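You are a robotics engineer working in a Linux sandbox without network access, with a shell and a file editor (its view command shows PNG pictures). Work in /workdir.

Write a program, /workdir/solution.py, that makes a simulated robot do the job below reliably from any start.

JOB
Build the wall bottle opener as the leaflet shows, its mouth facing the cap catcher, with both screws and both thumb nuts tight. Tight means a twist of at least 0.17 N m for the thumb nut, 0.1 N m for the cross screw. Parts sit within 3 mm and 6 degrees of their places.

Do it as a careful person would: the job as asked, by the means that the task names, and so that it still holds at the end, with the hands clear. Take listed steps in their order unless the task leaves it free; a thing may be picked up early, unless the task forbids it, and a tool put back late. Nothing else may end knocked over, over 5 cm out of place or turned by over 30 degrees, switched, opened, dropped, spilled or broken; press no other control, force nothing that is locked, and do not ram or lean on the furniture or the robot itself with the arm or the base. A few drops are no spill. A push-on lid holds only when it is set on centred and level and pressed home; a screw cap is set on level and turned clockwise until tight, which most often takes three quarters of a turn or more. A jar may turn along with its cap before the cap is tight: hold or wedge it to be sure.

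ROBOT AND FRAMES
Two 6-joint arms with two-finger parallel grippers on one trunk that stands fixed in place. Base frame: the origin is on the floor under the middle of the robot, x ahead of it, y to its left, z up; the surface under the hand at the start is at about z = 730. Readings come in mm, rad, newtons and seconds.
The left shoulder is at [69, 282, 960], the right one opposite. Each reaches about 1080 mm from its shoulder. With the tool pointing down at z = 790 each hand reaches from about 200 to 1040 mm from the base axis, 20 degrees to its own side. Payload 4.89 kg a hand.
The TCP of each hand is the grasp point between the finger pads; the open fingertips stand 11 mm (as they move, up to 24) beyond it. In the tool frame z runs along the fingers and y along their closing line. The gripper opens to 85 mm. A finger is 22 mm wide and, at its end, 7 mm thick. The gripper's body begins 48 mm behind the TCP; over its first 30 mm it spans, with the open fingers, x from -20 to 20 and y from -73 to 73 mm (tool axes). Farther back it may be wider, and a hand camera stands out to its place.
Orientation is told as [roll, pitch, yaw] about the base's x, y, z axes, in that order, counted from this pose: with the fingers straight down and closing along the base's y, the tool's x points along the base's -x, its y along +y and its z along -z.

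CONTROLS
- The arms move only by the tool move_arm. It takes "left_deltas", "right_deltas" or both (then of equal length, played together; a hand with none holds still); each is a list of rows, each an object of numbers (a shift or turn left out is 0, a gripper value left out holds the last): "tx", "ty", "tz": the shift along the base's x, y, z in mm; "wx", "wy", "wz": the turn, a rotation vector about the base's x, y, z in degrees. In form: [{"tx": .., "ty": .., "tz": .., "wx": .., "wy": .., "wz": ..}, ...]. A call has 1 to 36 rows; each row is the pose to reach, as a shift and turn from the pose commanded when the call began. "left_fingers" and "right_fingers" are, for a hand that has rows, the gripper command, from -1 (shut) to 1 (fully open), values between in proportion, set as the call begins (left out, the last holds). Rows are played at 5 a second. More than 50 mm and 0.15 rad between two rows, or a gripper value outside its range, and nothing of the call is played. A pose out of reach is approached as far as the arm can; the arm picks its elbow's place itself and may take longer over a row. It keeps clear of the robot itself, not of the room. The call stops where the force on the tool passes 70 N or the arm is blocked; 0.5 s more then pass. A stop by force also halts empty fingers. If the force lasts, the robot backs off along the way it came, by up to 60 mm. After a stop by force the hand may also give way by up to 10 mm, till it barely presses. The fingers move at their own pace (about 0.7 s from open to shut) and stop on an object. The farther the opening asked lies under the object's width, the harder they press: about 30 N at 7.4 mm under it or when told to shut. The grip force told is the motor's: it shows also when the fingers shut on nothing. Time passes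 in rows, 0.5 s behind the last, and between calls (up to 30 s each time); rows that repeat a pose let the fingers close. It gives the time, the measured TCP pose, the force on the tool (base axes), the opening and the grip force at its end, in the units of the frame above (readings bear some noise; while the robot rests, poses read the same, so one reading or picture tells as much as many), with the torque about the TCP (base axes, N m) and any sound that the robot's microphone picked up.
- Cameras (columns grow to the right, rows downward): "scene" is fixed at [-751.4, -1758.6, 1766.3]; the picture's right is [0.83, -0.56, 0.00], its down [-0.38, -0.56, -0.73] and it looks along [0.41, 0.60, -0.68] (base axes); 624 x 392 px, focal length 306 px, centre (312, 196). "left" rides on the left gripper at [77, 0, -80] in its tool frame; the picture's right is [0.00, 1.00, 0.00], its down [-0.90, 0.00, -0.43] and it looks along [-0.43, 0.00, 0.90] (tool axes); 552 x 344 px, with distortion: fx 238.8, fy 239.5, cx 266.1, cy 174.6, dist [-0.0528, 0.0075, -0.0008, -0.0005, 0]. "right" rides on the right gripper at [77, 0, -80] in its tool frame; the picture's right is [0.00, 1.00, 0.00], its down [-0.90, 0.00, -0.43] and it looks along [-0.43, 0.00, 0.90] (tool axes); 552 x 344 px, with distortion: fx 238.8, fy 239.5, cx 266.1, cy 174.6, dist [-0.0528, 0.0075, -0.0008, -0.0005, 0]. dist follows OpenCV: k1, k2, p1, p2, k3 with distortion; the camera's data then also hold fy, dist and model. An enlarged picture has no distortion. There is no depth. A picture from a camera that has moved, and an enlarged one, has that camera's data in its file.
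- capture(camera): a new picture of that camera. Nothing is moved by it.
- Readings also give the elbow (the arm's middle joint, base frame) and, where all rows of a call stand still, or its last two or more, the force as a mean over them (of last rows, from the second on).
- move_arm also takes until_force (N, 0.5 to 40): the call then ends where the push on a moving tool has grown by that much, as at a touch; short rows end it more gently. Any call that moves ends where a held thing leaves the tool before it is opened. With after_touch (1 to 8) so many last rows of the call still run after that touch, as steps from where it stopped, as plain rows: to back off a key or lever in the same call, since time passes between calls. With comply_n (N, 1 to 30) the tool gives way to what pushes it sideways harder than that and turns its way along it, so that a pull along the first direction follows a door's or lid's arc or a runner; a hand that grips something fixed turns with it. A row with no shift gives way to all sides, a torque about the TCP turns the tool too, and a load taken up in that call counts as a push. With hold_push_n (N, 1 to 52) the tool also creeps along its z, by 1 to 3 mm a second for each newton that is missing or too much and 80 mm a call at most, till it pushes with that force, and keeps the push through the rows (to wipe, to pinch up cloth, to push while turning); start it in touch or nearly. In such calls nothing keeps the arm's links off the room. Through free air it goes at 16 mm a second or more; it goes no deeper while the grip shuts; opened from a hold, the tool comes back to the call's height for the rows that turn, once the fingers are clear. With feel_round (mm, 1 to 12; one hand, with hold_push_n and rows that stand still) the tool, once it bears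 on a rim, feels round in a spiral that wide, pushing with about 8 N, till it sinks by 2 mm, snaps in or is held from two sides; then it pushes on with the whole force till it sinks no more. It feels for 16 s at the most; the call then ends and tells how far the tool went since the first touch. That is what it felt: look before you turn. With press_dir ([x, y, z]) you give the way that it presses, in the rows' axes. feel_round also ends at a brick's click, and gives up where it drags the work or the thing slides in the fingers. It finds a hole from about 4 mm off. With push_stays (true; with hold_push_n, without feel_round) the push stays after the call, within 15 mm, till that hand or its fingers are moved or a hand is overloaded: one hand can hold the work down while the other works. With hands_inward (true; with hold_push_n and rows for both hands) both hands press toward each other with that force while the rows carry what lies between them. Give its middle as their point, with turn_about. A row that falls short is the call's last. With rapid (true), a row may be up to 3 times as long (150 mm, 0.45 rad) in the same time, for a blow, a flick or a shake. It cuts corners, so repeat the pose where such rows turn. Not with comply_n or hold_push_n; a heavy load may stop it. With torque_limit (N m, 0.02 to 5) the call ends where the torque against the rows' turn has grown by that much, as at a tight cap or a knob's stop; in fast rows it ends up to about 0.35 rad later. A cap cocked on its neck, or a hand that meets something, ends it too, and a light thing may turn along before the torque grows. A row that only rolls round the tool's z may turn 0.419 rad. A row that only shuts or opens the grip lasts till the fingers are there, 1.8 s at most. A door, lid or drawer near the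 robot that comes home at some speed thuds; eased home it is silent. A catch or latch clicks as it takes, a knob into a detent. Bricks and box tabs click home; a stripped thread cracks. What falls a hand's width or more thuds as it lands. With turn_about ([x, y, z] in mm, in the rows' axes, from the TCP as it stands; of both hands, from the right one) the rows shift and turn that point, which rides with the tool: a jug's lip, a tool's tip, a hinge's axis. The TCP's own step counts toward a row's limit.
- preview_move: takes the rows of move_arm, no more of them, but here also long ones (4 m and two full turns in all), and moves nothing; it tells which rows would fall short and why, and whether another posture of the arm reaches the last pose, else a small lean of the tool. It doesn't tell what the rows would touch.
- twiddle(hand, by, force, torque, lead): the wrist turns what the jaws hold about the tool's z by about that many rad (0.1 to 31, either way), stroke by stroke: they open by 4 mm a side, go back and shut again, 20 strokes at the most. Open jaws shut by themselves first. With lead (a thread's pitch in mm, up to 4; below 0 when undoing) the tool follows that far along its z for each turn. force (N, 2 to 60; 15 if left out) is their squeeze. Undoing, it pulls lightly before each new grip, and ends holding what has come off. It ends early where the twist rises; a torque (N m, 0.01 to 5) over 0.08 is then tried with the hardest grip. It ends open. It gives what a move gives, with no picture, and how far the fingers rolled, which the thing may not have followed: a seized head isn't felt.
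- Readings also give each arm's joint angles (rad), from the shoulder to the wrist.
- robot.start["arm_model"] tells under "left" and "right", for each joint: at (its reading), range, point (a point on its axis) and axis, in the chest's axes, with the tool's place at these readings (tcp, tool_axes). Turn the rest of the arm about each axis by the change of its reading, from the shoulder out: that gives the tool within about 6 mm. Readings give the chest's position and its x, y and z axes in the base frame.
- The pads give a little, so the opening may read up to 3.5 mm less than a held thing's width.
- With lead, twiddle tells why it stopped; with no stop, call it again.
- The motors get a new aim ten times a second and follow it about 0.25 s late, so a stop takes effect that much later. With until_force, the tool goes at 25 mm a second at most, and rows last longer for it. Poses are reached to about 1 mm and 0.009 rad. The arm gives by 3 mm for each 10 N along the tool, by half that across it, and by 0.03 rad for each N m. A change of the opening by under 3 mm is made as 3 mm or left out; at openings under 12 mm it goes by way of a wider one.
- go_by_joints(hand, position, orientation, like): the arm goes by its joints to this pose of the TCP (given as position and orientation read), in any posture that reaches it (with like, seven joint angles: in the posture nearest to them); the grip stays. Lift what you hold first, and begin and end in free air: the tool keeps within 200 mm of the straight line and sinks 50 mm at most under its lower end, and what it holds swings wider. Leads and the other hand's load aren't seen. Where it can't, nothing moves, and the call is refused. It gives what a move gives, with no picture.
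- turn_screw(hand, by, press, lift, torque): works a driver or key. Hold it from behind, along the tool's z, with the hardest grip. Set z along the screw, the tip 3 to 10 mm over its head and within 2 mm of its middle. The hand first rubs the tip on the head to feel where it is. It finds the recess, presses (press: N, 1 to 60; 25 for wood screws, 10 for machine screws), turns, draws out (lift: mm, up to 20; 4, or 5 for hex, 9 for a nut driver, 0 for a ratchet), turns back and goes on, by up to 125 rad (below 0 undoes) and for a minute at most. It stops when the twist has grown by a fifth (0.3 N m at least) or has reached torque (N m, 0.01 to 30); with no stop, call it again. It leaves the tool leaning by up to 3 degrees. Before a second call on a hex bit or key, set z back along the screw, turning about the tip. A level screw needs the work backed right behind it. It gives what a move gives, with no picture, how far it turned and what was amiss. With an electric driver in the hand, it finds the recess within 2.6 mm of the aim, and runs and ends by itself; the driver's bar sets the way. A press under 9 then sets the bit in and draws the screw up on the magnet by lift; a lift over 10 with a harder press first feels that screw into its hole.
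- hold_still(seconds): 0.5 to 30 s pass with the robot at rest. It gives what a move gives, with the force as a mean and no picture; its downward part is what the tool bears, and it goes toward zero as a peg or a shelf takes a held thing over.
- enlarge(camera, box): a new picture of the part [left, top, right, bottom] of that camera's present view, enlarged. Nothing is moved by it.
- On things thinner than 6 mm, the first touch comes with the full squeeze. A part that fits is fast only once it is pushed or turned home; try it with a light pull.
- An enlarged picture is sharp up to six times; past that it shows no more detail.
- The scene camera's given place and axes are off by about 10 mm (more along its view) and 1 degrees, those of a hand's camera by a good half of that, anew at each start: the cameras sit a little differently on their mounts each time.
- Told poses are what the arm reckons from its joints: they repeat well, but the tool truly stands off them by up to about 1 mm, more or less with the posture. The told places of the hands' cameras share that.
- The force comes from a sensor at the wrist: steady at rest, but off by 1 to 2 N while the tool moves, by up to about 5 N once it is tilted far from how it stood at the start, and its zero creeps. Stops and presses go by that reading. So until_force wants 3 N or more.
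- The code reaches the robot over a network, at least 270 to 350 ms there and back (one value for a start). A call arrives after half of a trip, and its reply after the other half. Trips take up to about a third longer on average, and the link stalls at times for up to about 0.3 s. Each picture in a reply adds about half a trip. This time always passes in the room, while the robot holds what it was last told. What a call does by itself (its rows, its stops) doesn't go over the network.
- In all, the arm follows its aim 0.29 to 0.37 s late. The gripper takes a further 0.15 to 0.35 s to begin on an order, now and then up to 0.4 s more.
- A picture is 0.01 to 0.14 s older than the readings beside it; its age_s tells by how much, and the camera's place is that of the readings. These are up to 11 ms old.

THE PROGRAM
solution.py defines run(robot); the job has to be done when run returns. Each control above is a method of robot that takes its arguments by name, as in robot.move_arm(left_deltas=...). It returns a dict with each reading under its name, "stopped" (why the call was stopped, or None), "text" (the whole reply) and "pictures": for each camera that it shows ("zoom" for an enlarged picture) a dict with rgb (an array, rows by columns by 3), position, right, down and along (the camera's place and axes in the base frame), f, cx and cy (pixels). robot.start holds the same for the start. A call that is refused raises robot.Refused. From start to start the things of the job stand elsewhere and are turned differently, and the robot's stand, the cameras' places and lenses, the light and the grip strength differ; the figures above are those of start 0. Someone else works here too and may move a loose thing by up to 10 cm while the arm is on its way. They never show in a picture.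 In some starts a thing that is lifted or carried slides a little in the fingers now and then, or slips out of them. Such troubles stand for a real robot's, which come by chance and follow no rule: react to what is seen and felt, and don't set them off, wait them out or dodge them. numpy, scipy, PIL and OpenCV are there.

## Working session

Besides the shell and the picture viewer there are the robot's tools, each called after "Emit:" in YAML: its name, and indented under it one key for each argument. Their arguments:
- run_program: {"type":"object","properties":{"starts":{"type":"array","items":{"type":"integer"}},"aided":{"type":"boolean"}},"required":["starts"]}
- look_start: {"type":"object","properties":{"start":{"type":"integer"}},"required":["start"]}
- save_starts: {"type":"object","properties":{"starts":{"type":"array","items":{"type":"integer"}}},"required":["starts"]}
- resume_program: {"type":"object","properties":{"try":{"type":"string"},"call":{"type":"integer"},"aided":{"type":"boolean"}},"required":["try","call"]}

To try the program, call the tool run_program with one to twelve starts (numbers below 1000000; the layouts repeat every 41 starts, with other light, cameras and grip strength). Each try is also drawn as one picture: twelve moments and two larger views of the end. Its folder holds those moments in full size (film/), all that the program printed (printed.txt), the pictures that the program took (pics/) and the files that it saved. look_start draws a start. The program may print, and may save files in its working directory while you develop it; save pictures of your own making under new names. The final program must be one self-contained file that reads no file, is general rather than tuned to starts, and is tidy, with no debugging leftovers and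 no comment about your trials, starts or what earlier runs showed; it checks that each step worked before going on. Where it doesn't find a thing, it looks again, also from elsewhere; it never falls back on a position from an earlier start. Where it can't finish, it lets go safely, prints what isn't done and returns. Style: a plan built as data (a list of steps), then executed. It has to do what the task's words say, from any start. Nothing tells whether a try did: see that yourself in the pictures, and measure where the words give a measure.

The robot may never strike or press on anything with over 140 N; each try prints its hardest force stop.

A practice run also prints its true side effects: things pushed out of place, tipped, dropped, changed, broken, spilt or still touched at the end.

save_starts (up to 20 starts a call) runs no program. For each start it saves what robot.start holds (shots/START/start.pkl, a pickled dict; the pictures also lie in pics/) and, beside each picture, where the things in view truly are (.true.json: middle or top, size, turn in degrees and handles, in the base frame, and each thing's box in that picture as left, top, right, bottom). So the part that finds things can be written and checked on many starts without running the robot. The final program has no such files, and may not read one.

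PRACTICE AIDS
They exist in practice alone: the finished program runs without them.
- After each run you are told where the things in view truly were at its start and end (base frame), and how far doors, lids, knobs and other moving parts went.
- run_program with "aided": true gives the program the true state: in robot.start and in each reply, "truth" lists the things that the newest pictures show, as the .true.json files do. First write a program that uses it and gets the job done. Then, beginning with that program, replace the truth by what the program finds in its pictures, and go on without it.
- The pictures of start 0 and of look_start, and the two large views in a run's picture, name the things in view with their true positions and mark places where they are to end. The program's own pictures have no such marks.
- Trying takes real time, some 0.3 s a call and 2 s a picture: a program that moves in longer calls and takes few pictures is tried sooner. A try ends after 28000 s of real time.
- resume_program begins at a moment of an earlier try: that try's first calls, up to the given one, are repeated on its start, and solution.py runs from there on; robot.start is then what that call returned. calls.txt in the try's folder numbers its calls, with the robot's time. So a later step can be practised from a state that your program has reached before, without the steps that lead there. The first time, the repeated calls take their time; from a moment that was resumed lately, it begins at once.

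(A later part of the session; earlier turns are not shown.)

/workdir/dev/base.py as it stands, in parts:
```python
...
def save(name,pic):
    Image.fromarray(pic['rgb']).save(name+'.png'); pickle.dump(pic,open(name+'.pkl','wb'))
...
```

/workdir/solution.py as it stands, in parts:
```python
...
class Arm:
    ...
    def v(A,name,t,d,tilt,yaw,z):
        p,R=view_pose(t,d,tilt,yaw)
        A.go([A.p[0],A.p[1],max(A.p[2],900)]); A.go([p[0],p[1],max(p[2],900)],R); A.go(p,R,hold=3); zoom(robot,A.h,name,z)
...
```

View /workdir/pics/a.png

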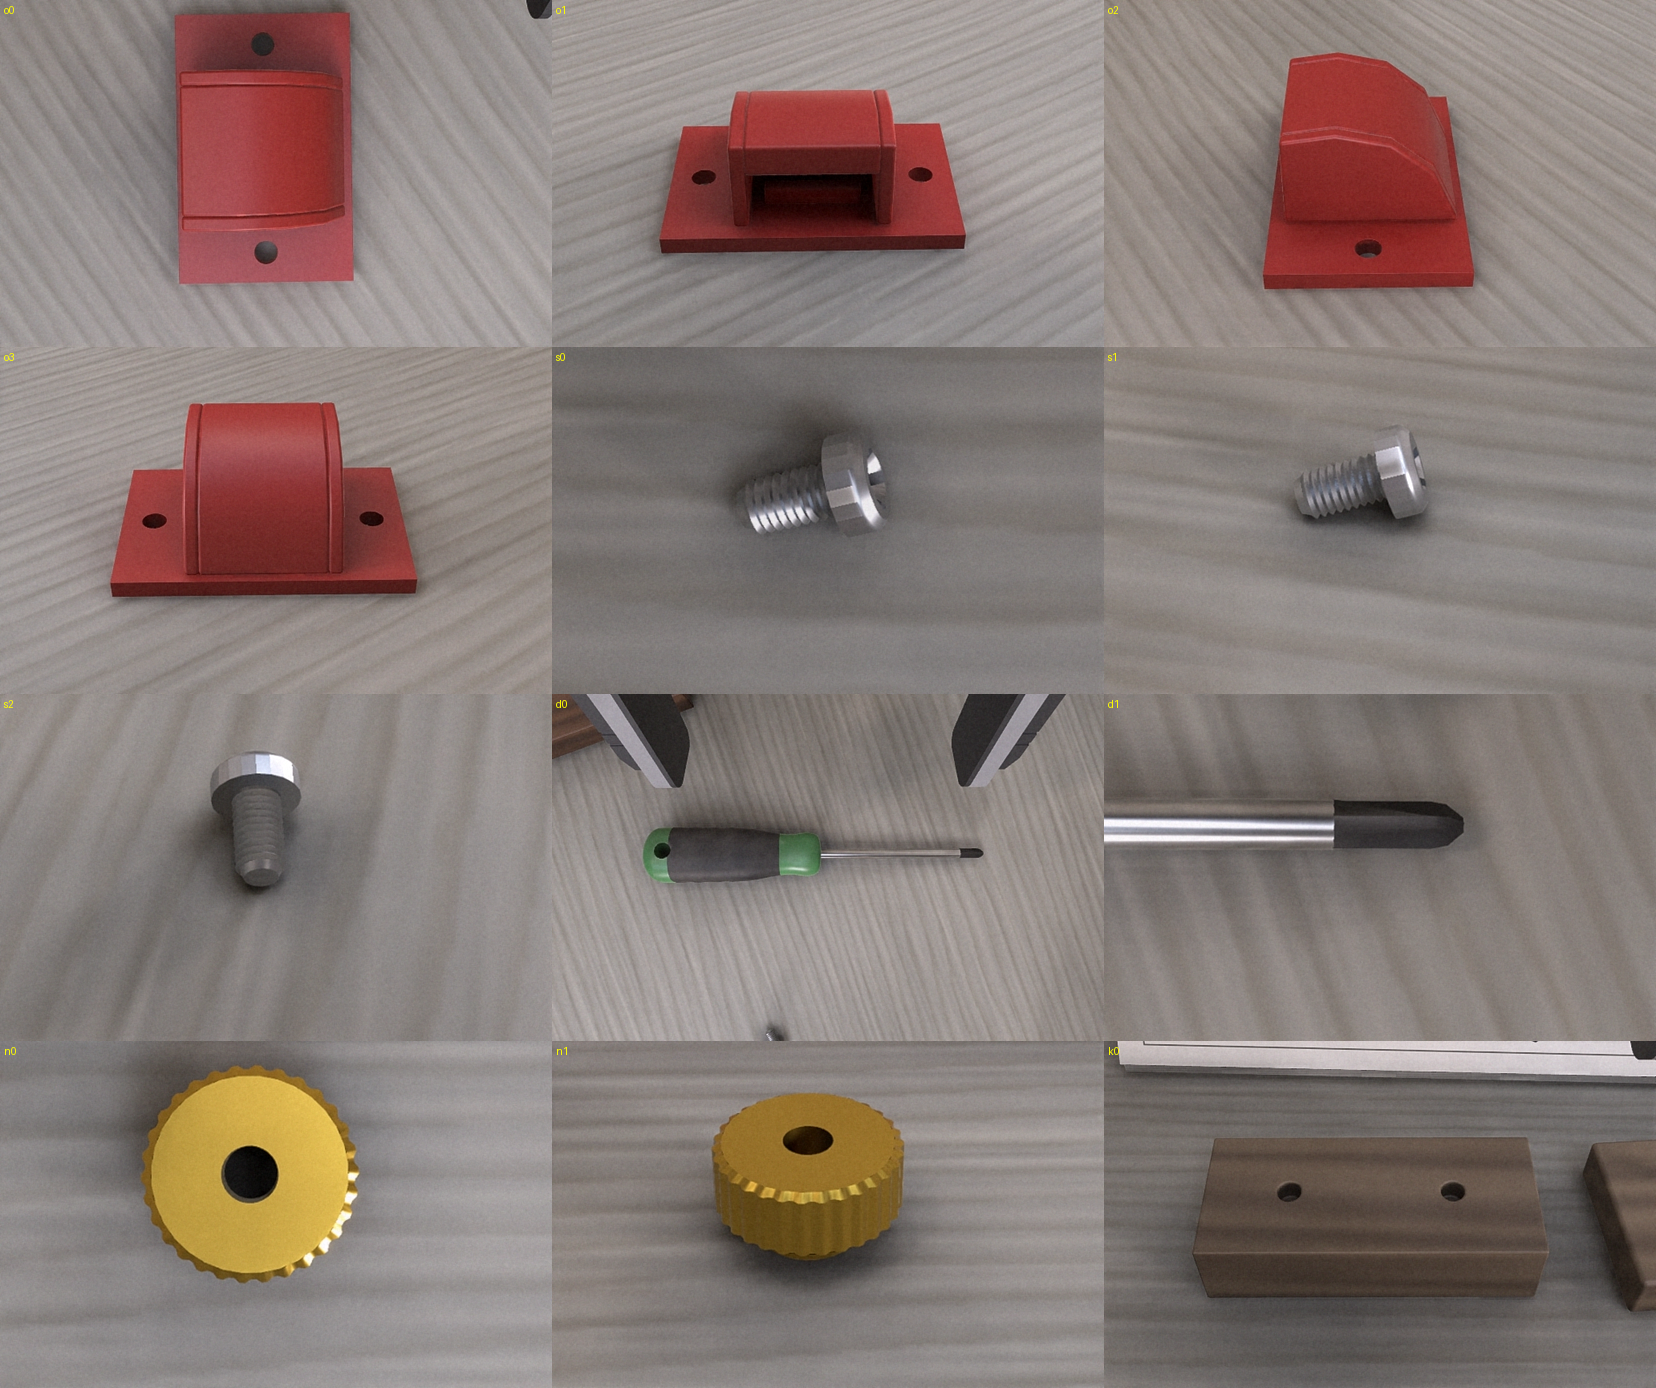

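View /workdir/pics/b.png

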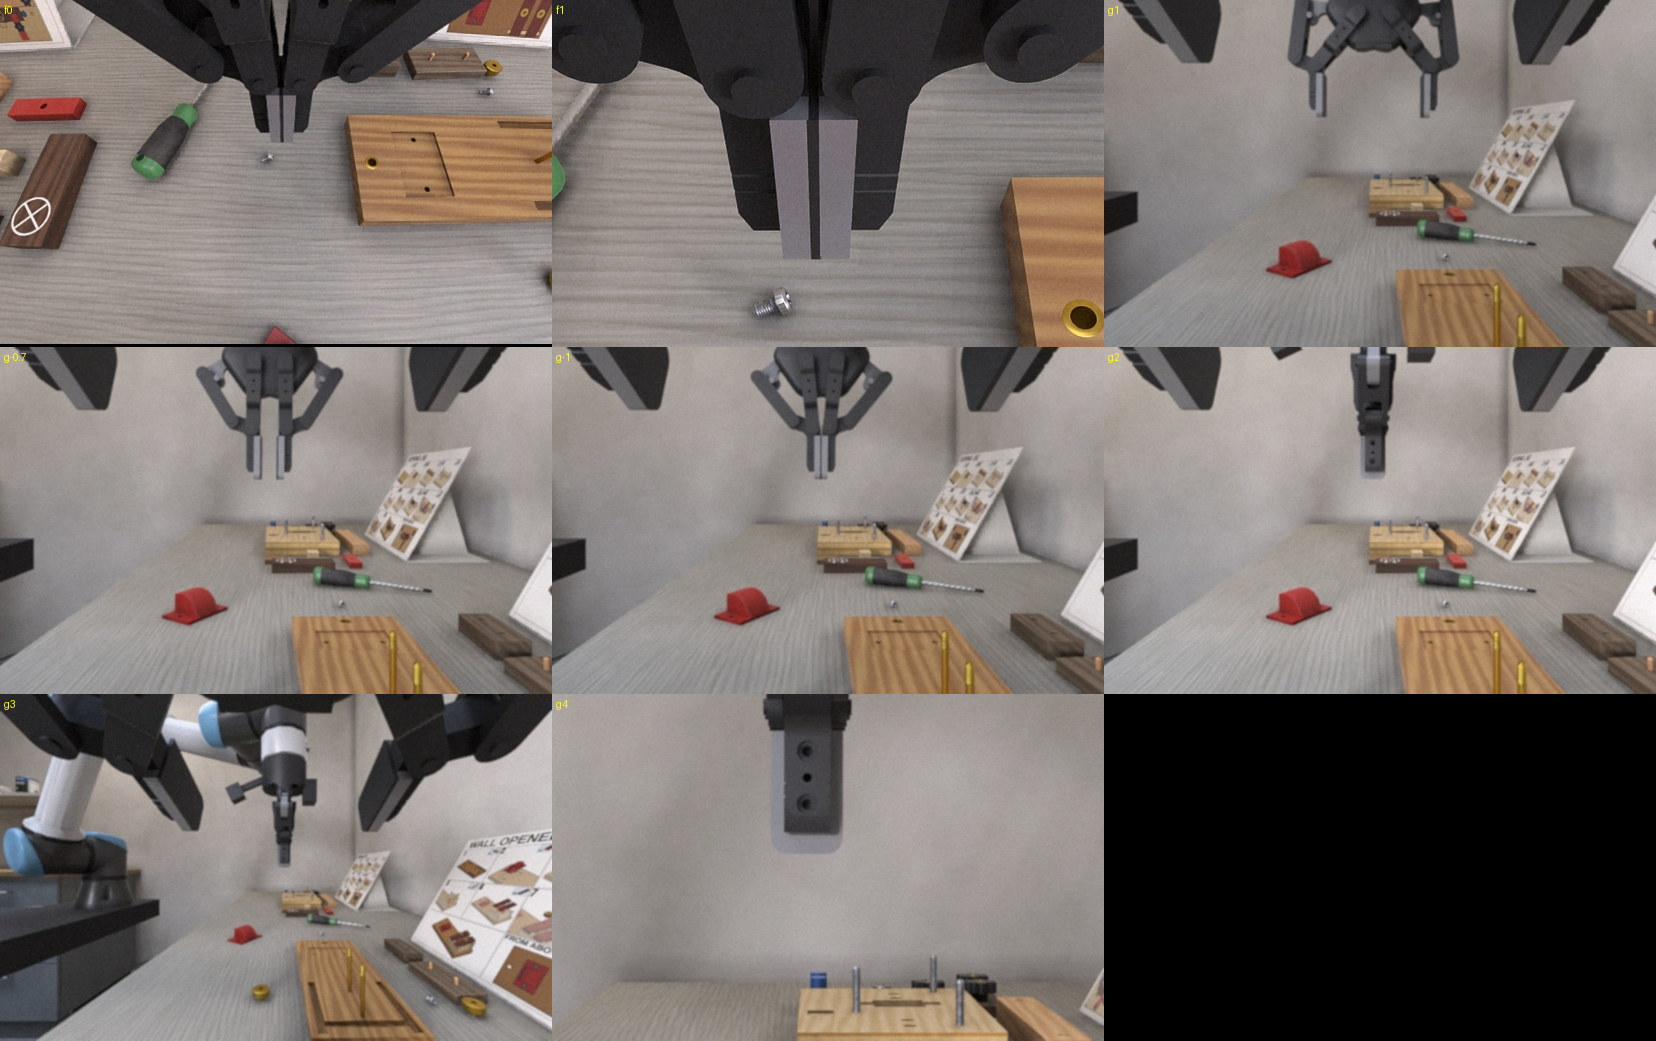

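```bash
cd /workdir
mkdir -p src; cat > src/a_core.py <<'E'
"""Builds the wall bottle opener: opener, screws, catcher panels, slats and thumb nuts, in the leaflet's order."""
import itertools
from dataclasses import dataclass, field

import cv2
import numpy as np
from scipy import ndimage
from scipy.optimize import least_squares
from scipy.spatial.transform import Rotation

# ---------------------------------------------------------------------------------------------------------------------
# Poses (4 x 4 matrices, mm and degrees)
# ---------------------------------------------------------------------------------------------------------------------

TABLE = 730.0
X, Y, Z = np.eye(3)
TOOL_DOWN = np.diag([-1.0, 1.0, -1.0])


class Setback(Exception):
    """An attempt did not work out; the step may be tried again."""


def vec(*values):
    return np.array(values, float)


def unit(v):
    return v / np.maximum(np.linalg.norm(v, axis=-1, keepdims=True), 1e-12)


def wrap(angle, period=360.0):
    return (angle + period / 2) % period - period / 2


def along(heading):
    return vec(np.cos(np.radians(heading)), np.sin(np.radians(heading)), 0)


def heading_of(v):
    return np.degrees(np.arctan2(v[1], v[0]))


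def angle_between(a, b):
    return np.degrees(np.arccos(np.clip(unit(a) @ unit(b), -1, 1)))


def turn(rotvec):
    return Rotation.from_rotvec(rotvec, degrees=True).as_matrix()


def rotvec_of(R):
    return Rotation.from_matrix(R).as_rotvec(degrees=True)


def swing(a, b):
    """The least rotation that takes direction a to direction b."""
    return turn(unit(np.cross(a, b)) * angle_between(a, b))


def pose(p=(0, 0, 0), R=np.eye(3)):
    T = np.eye(4)
    T[:3, :3], T[:3, 3] = R, p
    return T


def flat(x, y, z, yaw=0.0):
    return pose((x, y, z), turn(Z * yaw))


def inv(T):
    return pose(-T[:3, :3].T @ T[:3, 3], T[:3, :3].T)


def apply(T, points):
    return np.asarray(points, float) @ T[:3, :3].T + T[:3, 3]


def shifted(T, shift):
    return pose(T[:3, 3] + shift, T[:3, :3])


def yaw_of(T):
    return heading_of(T[:3, 0])


def tool_axes(yaw=0.0, lean=0.0, toward=0.0):
    """Fingers down and turned by yaw, then leaned so that they point toward a heading."""
    return turn(-lean * along(toward + 90)) @ turn(Z * yaw) @ TOOL_DOWN


def gap(A, B):
    """The distance and the angle between two poses."""
    return np.linalg.norm(A[:3, 3] - B[:3, 3]), np.linalg.norm(rotvec_of(A[:3, :3] @ B[:3, :3].T))
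E
cat > src/b_arm.py <<'E'


# ---------------------------------------------------------------------------------------------------------------------
# Arms
# ---------------------------------------------------------------------------------------------------------------------

UPPER_ARM, FOREARM, WRIST_SIDE, WRIST_LINK, WRIST_TO_TCP = 425.0, 392.0, 134.0, 100.0, 242.0
MAX_OPENING = 85.0
CAMERA_MOUNT = pose((77, 0, -80), np.column_stack([Y, unit(vec(-0.9027, 0, -0.4303)), unit(vec(-0.4303, 0, 0.9027))]))


def fingertip(opening):
    """How far the fingertips stand beyond the TCP."""
    return float(np.interp(opening, [0, 12, 25, 42, 64, 85], [24.3, 24.2, 23.5, 21.6, 17.4, 11.0]))


class Hand:
    """One arm with its gripper and camera."""

    def __init__(self, robot, side):
        self.robot, self.side = robot, side
        self.sign = 1 if side == "left" else -1
        self.base = np.array(robot.start["chest position"]) + robot.start["arm_model"][side]["point"][0]
        self.lens_error = np.eye(4)
        self.read(robot.start)
        self.aim = self.pose

    def read(self, reply):
        self.reply = reply
        R = Rotation.from_euler("xyz", reply[self.side + "_orientation"]).as_matrix() @ TOOL_DOWN
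        self.pose = pose(reply[self.side + "_position"], R)
        self.force = np.array(reply.get(self.side + "_mean force", reply[self.side + "_wrist_force"]))
        self.opening = reply[self.side + "_opening"]
        self.squeeze = reply[self.side + "_gripper_force"]
        return reply

    def posture(self, T):
        """The arm's heading, stretch, wrist bend, wrist tilt and wrist roll for a tool pose."""
        z = T[:3, 2]
        wrist = T[:3, 3] - WRIST_TO_TCP * z - self.base
        radius = max(np.hypot(*wrist[:2]), WRIST_SIDE + 1)
        heading = heading_of(wrist) + self.sign * np.degrees(np.arcsin(WRIST_SIDE / radius))
        ahead, side = along(heading), along(heading + 90)
        link = unit(np.cross(z, side))
        stretch = np.hypot(wrist @ ahead - WRIST_LINK * link @ ahead, wrist[2] - WRIST_LINK * link[2])
        bend = np.degrees(np.arctan2(link[2], link @ ahead))
        roll = np.degrees(np.arctan2(T[:3, 1] @ -link, -T[:3, 0] @ link))
        return heading, stretch, bend, np.degrees(np.arcsin(np.clip(z @ side, -1, 1))), roll

    def reaches(self, T, spare=0.0):
        _, stretch, bend, tilt, roll = self.posture(T)
        return (270 + spare < stretch < UPPER_ARM + FOREARM - 6 - spare and -60 < bend < 100 and abs(tilt) < 72
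                and abs(roll) < 170 - spare / 2)

    def between(self, A, B, step, angle_step):
        """Poses from A to B on a straight line; the hand rolls the way that its wrist allows."""
        lean = rotvec_of(swing(A[:3, 2], B[:3, 2]))
        twist = rotvec_of((turn(lean) @ A[:3, :3]).T @ B[:3, :3])[2]
        shift = B[:3, 3] - A[:3, 3]
        untwisted = pose(B[:3, 3], turn(lean) @ A[:3, :3])
        roll = self.posture(A)[4]
        roll += wrap(self.posture(untwisted)[4] - roll)
        twist -= 360 * round((self.posture(B)[4] - (roll - twist)) / 360)
        count = max(1, int(np.ceil(max(np.linalg.norm(shift) / step, np.hypot(np.linalg.norm(lean), twist) / angle_step))))
        return [pose(A[:3, 3] + s * shift, turn(s * lean) @ A[:3, :3] @ turn(Z * s * twist))
                for s in np.arange(1, count + 1) / count]

    def play(self, poses, opening=None, **options):
        """One call of move_arm through these poses."""
        rows = [dict(zip(("tx", "ty", "tz", "wx", "wy", "wz"),
                         map(float, np.r_[T[:3, 3] - self.aim[:3, 3], rotvec_of(T[:3, :3] @ self.aim[:3, :3].T)])))
                for T in poses]
        options[self.side + "_deltas"] = rows
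        if opening is not None:
            options[self.side + "_fingers"] = float(np.clip(2 * opening / MAX_OPENING - 1, -1, 1))
        reply = self.read(self.robot.move_arm(**options))
        distance, angle = gap(self.pose, poses[-1])
        self.aim = self.pose if reply["stopped"] or distance > 3 or angle > 2 else poses[-1]
        return reply

    def move(self, *goals, step=45.0, angle_step=8.0, opening=None):
        """Moves through free air by way of these poses, and checks that the hand got there."""
        path, last = [], self.aim
        for goal in goals:
            path += self.between(last, goal, step, angle_step)
            last = goal
        while path:
            count = next((i for i, T in enumerate(path[:36]) if gap(T, self.aim)[1] > 160), 36)
            reply = self.play(path[:count], opening)
            distance, angle = gap(self.pose, path[:count][-1])
            if reply["stopped"] or distance > 5 or angle > 3:
                raise Setback(f"the {self.side} hand fell short by {distance:.0f} mm ({reply['stopped']})")
            path, opening = path[count:], None

    def picture(self, box=None):
        if box is None:
            reply = self.robot.capture(camera=self.side)
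        else:
            reply = self.robot.enlarge(camera=self.side, box=[int(round(v)) for v in box])
        return reply["pictures"][self.side if box is None else "zoom"]
E
cat > dev/collect1.py <<'E'


def run(robot):
    import pickle, time
    L, R = Hand(robot, 'left'), Hand(robot, 'right')
    truth = {t['name']: t for t in robot.start['truth']}
    b = vec(*truth['oak backboard']['centre']); b[2] = 748
    out = []
    park = {h: pose((480, 470 * h.sign, 1000), tool_axes()) for h in (L, R)}
    for h in (L, R):
        h.move(park[h])
    def shot(h, tag, box):
        p = h.picture(box)
        out.append(dict(side=h.side, tag=tag, pic=p, pose=h.pose, opening=h.opening, box=box))
    for h in (L, R):
        c = b.copy()
        while not h.reaches(pose(c + Z * 230, tool_axes()), 5):
            c += 5 * unit((h.base - c) * vec(1, 1, 0))
        hd = h.posture(pose(c, tool_axes()))[0]
        for dz, yaws in ((120, (-120, 0, 120)), (230, (120, 0, -120))):
            for yaw in yaws:
                h.move(pose(c + Z * dz, tool_axes(hd + yaw)))
                shot(h, 'cal', (46, 20, 486, 294) if dz < 200 else (110, 40, 422, 234))
        for lean, tw in ((25, hd), (25, hd + 90 * -h.sign)):
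            Rm = tool_axes(tw, lean, tw)
            cam = b - 260 * (Rm @ CAMERA_MOUNT[:3, 2])
            T = pose(cam - Rm @ CAMERA_MOUNT[:3, 3], Rm)
            if h.reaches(T):
                h.move(T); shot(h, 'cal', (86, 60, 446, 284))
        h.move(pose(c + Z * 150, tool_axes()), opening=0)
        h.play([h.aim] * 3)
        shot(h, 'fing', (206, 175, 326, 250))
        h.move(park[h], opening=85)
    shot(L, 'wide', (0, 0, 552, 200)); shot(L, 'tall', (200, 0, 352, 344)); shot(L, 'tiny', (200, 100, 240, 125))
    print([o['pic']['rgb'].shape + (o['pic']['f'],) for o in out[-3:]])
    pickle.dump(dict(shots=out, truth=truth), open('data.pkl', 'wb'))
E
cat src/a_core.py src/b_arm.py > dev/lib0.py; cd dev; python - <<'E'
import pickle
from lib0 import *
class Rb: start=pickle.load(open('/workdir/shots/1/start.pkl','rb'))
for s in ('left','right'):
    h=Hand(Rb,s); print(np.round(h.posture(h.pose),1), np.degrees(Rb.start[s+'_joint angles']).round(1))
    for y in (-120,120): print(np.round(h.posture(pose((700,0,900),tool_axes(y))),1))
    print([round(h.posture(T)[4]) for T in h.between(pose((700,0,900),tool_axes(-130)),pose((700,0,900),tool_axes(130)),45,30)])
E
cd ..; cat src/a_core.py src/b_arm.py dev/collect1.py > solution.py
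```

```text
[ 13.1 596.5   0.    0.  -13.1] [-13.1  14.7   0.   86.3 101.1  90.  -13.1]
[-23.2 678.5   0.    0.  -96.8]
[-23.2 678.5   0.    0.  143.2]
[-78, -49, -20, 9, 38, 67, 95, 124, 153]
[ 17.9 541.6   0.    0.  -18. ] [ 17.9  11.4   0.   97.1 108.5  90.   18. ]
[  23.2  678.5    0.     0.  -143.2]
[ 23.2 678.5   0.    0.   96.8]
[-124, -95, -67, -38, -9, 20, 49, 78, 107]
```

Emit:
run_program:
  starts: [0,5,12,24]
  aided: true

```text
start 0: the program ran to its end; ended at 97 s after 45 calls; force stops 0; side effects: none; picture: runs/008_start0/film.png
truly, at the start (base frame, mm): oak backboard middle [744.0, 70.0, 771.0], turned -90.0 degrees; notched catcher side middle [615.0, -180.0, 766.0], turned -75.0 degrees; notched catcher side middle [627.0, -227.0, 766.0], turned -75.0 degrees; catcher bottom middle [640.0, -273.0, 762.0], turned -75.0 degrees; front slat middle [779.0, -195.0, 736.0], turned -35.0 degrees; front slat middle [849.0, -324.0, 736.0], turned -69.0 degrees; cast opener middle [544.0, 289.0, 746.0], turned 145.0 degrees; thumb nut middle [907.0, -14.0, 737.0], turned 29.0 degrees; thumb nut middle [616.0, 22.0, 737.0], turned 97.0 degrees; cross screw middle [864.0, 9.0, 734.0], turned 88.0 degrees; cross screw middle [758.0, 319.0, 734.0], turned 104.0 degrees; panel rack middle [627.0, -227.0, 743.0], turned -75.0 degrees; cross screwdriver middle [827.0, 419.0, 745.0], turned -20.0 degrees; opener blank middle [718.0, 558.0, 741.0], turned 0.0 degrees; screw block middle [913.0, 180.0, 741.0], turned -90.0 degrees; backing square middle [663.0, 640.0, 736.0], turned -90.0 degrees
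truly, at the end (base frame, mm): oak backboard middle [744.0, 70.0, 771.0], turned -90.0 degrees; notched catcher side middle [615.0, -180.0, 766.0], turned -75.0 degrees; notched catcher side middle [627.0, -227.0, 766.0], turned -75.0 degrees; catcher bottom middle [640.0, -273.0, 762.0], turned -75.0 degrees; front slat middle [779.0, -195.0, 736.0], turned -35.0 degrees; front slat middle [849.0, -324.0, 736.0], turned -69.0 degrees; cast opener middle [544.0, 289.0, 746.0], turned 145.0 degrees; thumb nut middle [907.0, -14.0, 737.0], turned 29.0 degrees; thumb nut middle [616.0, 22.0, 737.0], turned 97.0 degrees; cross screw middle [864.0, 9.0, 734.0], turned 88.0 degrees; cross screw middle [758.0, 319.0, 734.0], turned 104.0 degrees; opener blank middle [718.0, 558.0, 741.0], turned 0.0 degrees; backing square middle [663.0, 640.0, 736.0], turned -90.0 degrees; panel rack middle [627.0, -227.0, 743.0], turned -75.0 degrees; heel block middle [748.0, 640.0, 743.0], turned -90.0 degrees; maple bottle opener middle [623.0, -765.0, 741.0], turned -90.0 degrees
[(347, 552, 3, 220.0), (347, 552, 3, 233.3), (347, 552, 3, 3253.6)]

start 5: the program ran to its end; ended at 93 s after 45 calls; force stops 0; side effects: none; picture: runs/008_start5/film.png
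truly, at the start (base frame, mm): oak backboard middle [617.0, 71.0, 771.0], turned 79.0 degrees; notched catcher side middle [639.0, -150.0, 766.0], turned -78.0 degrees; notched catcher side middle [649.0, -197.0, 766.0], turned -78.0 degrees; catcher bottom middle [660.0, -244.0, 762.0], turned -78.0 degrees; front slat middle [852.0, -140.0, 736.0], turned -93.0 degrees; front slat middle [807.0, -289.0, 736.0], turned 84.0 degrees; cast opener middle [799.0, 291.0, 746.0], turned -141.0 degrees; thumb nut middle [870.0, -88.0, 737.0], turned 165.0 degrees; thumb nut middle [709.0, 283.0, 737.0], turned -92.0 degrees; cross screw middle [829.0, 175.0, 734.0], turned 76.0 degrees; cross screw middle [846.0, 106.0, 734.0], turned -13.0 degrees; cross screwdriver middle [774.0, 388.0, 745.0], turned -5.0 degrees; panel rack middle [649.0, -197.0, 743.0], turned -78.0 degrees; opener blank middle [668.0, 558.0, 741.0], turned 0.0 degrees; backing square middle [613.0, 640.0, 736.0], turned -90.0 degrees; heel block middle [698.0, 640.0, 743.0], turned -90.0 degrees
truly, at the end (base frame, mm): oak backboard middle [617.0, 71.0, 771.0], turned 79.0 degrees; notched catcher side middle [639.0, -150.0, 766.0], turned -78.0 degrees; notched catcher side middle [649.0, -197.0, 766.0], turned -78.0 degrees; catcher bottom middle [660.0, -244.0, 762.0], turned -78.0 degrees; front slat middle [852.0, -140.0, 736.0], turned -93.0 degrees; front slat middle [807.0, -289.0, 736.0], turned 84.0 degrees; cast opener middle [799.0, 291.0, 746.0], turned -141.0 degrees; thumb nut middle [870.0, -88.0, 737.0], turned 165.0 degrees; thumb nut middle [709.0, 283.0, 737.0], turned -92.0 degrees; cross screw middle [829.0, 175.0, 734.0], turned 76.0 degrees; cross screw middle [846.0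, 106.0, 734.0], turned -13.0 degrees; opener blank middle [668.0, 558.0, 741.0], turned 0.0 degrees; backing square middle [613.0, 640.0, 736.0], turned -90.0 degrees; heel block middle [698.0, 640.0, 743.0], turned -90.0 degrees; cross screwdriver middle [774.0, 388.0, 745.0], turned -5.0 degrees; maple bottle opener middle [573.0, -765.0, 741.0], turned -90.0 degrees
[(347, 552, 3, 220.0), (347, 552, 3, 233.3), (347, 552, 3, 3253.6)]

start 12: the program ran to its end; ended at 98 s after 45 calls; force stops 0; side effects: none; picture: runs/008_start12/film.png
truly, at the start (base frame, mm): oak backboard middle [612.0, 10.0, 771.0], turned -6.0 degrees; notched catcher side middle [703.0, -216.0, 766.0], turned -93.0 degrees; notched catcher side middle [700.0, -264.0, 766.0], turned -93.0 degrees; catcher bottom middle [697.0, -312.0, 762.0], turned -93.0 degrees; front slat middle [838.0, -210.0, 736.0], turned 134.0 degrees; front slat middle [589.0, -157.0, 736.0], turned 175.0 degrees; cast opener middle [708.0, 153.0, 746.0], turned -83.0 degrees; thumb nut middle [860.0, -341.0, 737.0], turned -47.0 degrees; thumb nut middle [830.0, -233.0, 749.0], turned -128.0 degrees; cross screw middle [756.0, -149.0, 734.0], turned -14.0 degrees; cross screw middle [573.0, 196.0, 734.0], turned -73.0 degrees; panel rack middle [700.0, -264.0, 743.0], turned -93.0 degrees; cross screwdriver middle [827.0, 273.0, 745.0], turned 3.0 degrees; nut board middle [863.0, -30.0, 743.0], turned -90.0 degrees; screw block middle [863.0, 130.0, 741.0], turned -90.0 degrees
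truly, at the end (base frame, mm): oak backboard middle [612.0, 10.0, 771.0], turned -6.0 degrees; notched catcher side middle [703.0, -216.0, 766.0], turned -93.0 degrees; notched catcher side middle [700.0, -264.0, 766.0], turned -93.0 degrees; catcher bottom middle [697.0, -312.0, 762.0], turned -93.0 degrees; front slat middle [838.0, -210.0, 736.0], turned 134.0 degrees; front slat middle [589.0, -157.0, 736.0], turned 175.0 degrees; cast opener middle [708.0, 153.0, 746.0], turned -83.0 degrees; thumb nut middle [860.0, -341.0, 737.0], turned -47.0 degrees; thumb nut middle [830.0, -233.0, 749.0], turned -128.0 degrees; cross screw middle [756.0, -149.0, 734.0], turned -14.0 degrees; cross screw middle [573.0, 196.0, 734.0], turned -73.0 degrees; backing square middle [613.0, 590.0, 736.0], turned -90.0 degrees; opener blank middle [668.0, 508.0, 741.0], turned 0.0 degrees; heel block middle [698.0, 590.0, 743.0], turned -90.0 degrees; panel rack middle [700.0, -264.0, 743.0], turned -93.0 degrees; clamp bar middle [783.0, 570.0, 737.0], turned 0.0 degrees
[(347, 552, 3, 220.0), (347, 552, 3, 233.3), (347, 552, 3, 3253.6)]

start 24: the program ran to its end; ended at 93 s after 45 calls; force stops 0; side effects: none; picture: runs/008_start24/film.png
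truly, at the start (base frame, mm): oak backboard middle [519.0, 58.0, 771.0], turned 116.0 degrees; notched catcher side middle [600.0, -214.0, 766.0], turned -56.0 degrees; notched catcher side middle [627.0, -254.0, 766.0], turned -56.0 degrees; catcher bottom middle [654.0, -294.0, 762.0], turned -56.0 degrees; front slat middle [793.0, -220.0, 736.0], turned 160.0 degrees; front slat middle [815.0, -397.0, 736.0], turned -86.0 degrees; cast opener middle [726.0, 41.0, 746.0], turned 110.0 degrees; thumb nut middle [835.0, -321.0, 737.0], turned 74.0 degrees; thumb nut middle [843.0, 52.0, 737.0], turned 139.0 degrees; cross screw middle [801.0, 23.0, 734.0], turned 112.0 degrees; cross screw middle [827.0, -124.0, 734.0], turned 96.0 degrees; panel rack middle [627.0, -254.0, 743.0], turned -56.0 degrees; cross screwdriver middle [672.0, 368.0, 745.0], turned 12.0 degrees; opener blank middle [668.0, 508.0, 741.0], turned 0.0 degrees; nut board middle [863.0, -30.0, 743.0], turned -90.0 degrees; screw block middle [863.0, 130.0, 741.0], turned -90.0 degrees
truly, at the end (base frame, mm): oak backboard middle [519.0, 58.0, 771.0], turned 116.0 degrees; notched catcher side middle [600.0, -214.0, 766.0], turned -56.0 degrees; notched catcher side middle [627.0, -254.0, 766.0], turned -56.0 degrees; catcher bottom middle [654.0, -294.0, 762.0], turned -56.0 degrees; front slat middle [793.0, -220.0, 736.0], turned 160.0 degrees; front slat middle [815.0, -397.0, 736.0], turned -86.0 degrees; cast opener middle [726.0, 41.0, 746.0], turned 110.0 degrees; thumb nut middle [835.0, -321.0, 737.0], turned 74.0 degrees; thumb nut middle [843.0, 52.0, 737.0], turned 139.0 degrees; cross screw middle [801.0, 23.0, 734.0], turned 112.0 degrees; cross screw middle [827.0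, -124.0, 734.0], turned 96.0 degrees; backing square middle [613.0, 590.0, 736.0], turned -90.0 degrees; opener blank middle [668.0, 508.0, 741.0], turned 0.0 degrees; cross screwdriver middle [672.0, 368.0, 745.0], turned 12.0 degrees; heel block middle [698.0, 590.0, 743.0], turned -90.0 degrees; panel rack middle [627.0, -254.0, 743.0], turned -56.0 degrees
[(347, 552, 3, 220.0), (347, 552, 3, 233.3), (347, 552, 3, 3253.6)]
```

```bash
cd /workdir; ls -ld --time-style=full-iso runs/*| tail -4; for d in $(ls -d runs/* | tail -4); do cat $d/printed.txt; tail -1 $d/calls.txt; done; python - <<'E'
import pickle,glob
from PIL import Image
d=sorted(glob.glob('/workdir/runs/*'))[-3]
S=pickle.load(open(d+'/data.pkl','rb'))['shots']
im=Image.new('RGB',(552*3,347*3))
for i,s in enumerate(S[:9]): im.paste(Image.fromarray(s['pic']['rgb']),((i%3)*552,(i//3)*347))
im.save('/workdir/pics/a.png')
E
```

```text
drwxr-xr-x 4 agent agent 4096 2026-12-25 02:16:43.325746920 +0000 runs/008_start0
drwxr-xr-x 4 agent agent 4096 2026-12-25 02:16:43.181746914 +0000 runs/008_start12
drwxr-xr-x 4 agent agent 4096 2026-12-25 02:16:36.153746618 +0000 runs/008_start24
drwxr-xr-x 4 agent agent 4096 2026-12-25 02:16:42.513746886 +0000 runs/008_start5
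[(347, 552, 3, 220.0), (347, 552, 3, 233.3), (347, 552, 3, 3253.6)]
45 96.8 s enlarge
[(347, 552, 3, 220.0), (347, 552, 3, 233.3), (347, 552, 3, 3253.6)]
45 97.5 s enlarge
[(347, 552, 3, 220.0), (347, 552, 3, 233.3), (347, 552, 3, 3253.6)]
45 92.6 s enlarge
[(347, 552, 3, 220.0), (347, 552, 3, 233.3), (347, 552, 3, 3253.6)]
45 92.7 s enlarge
```

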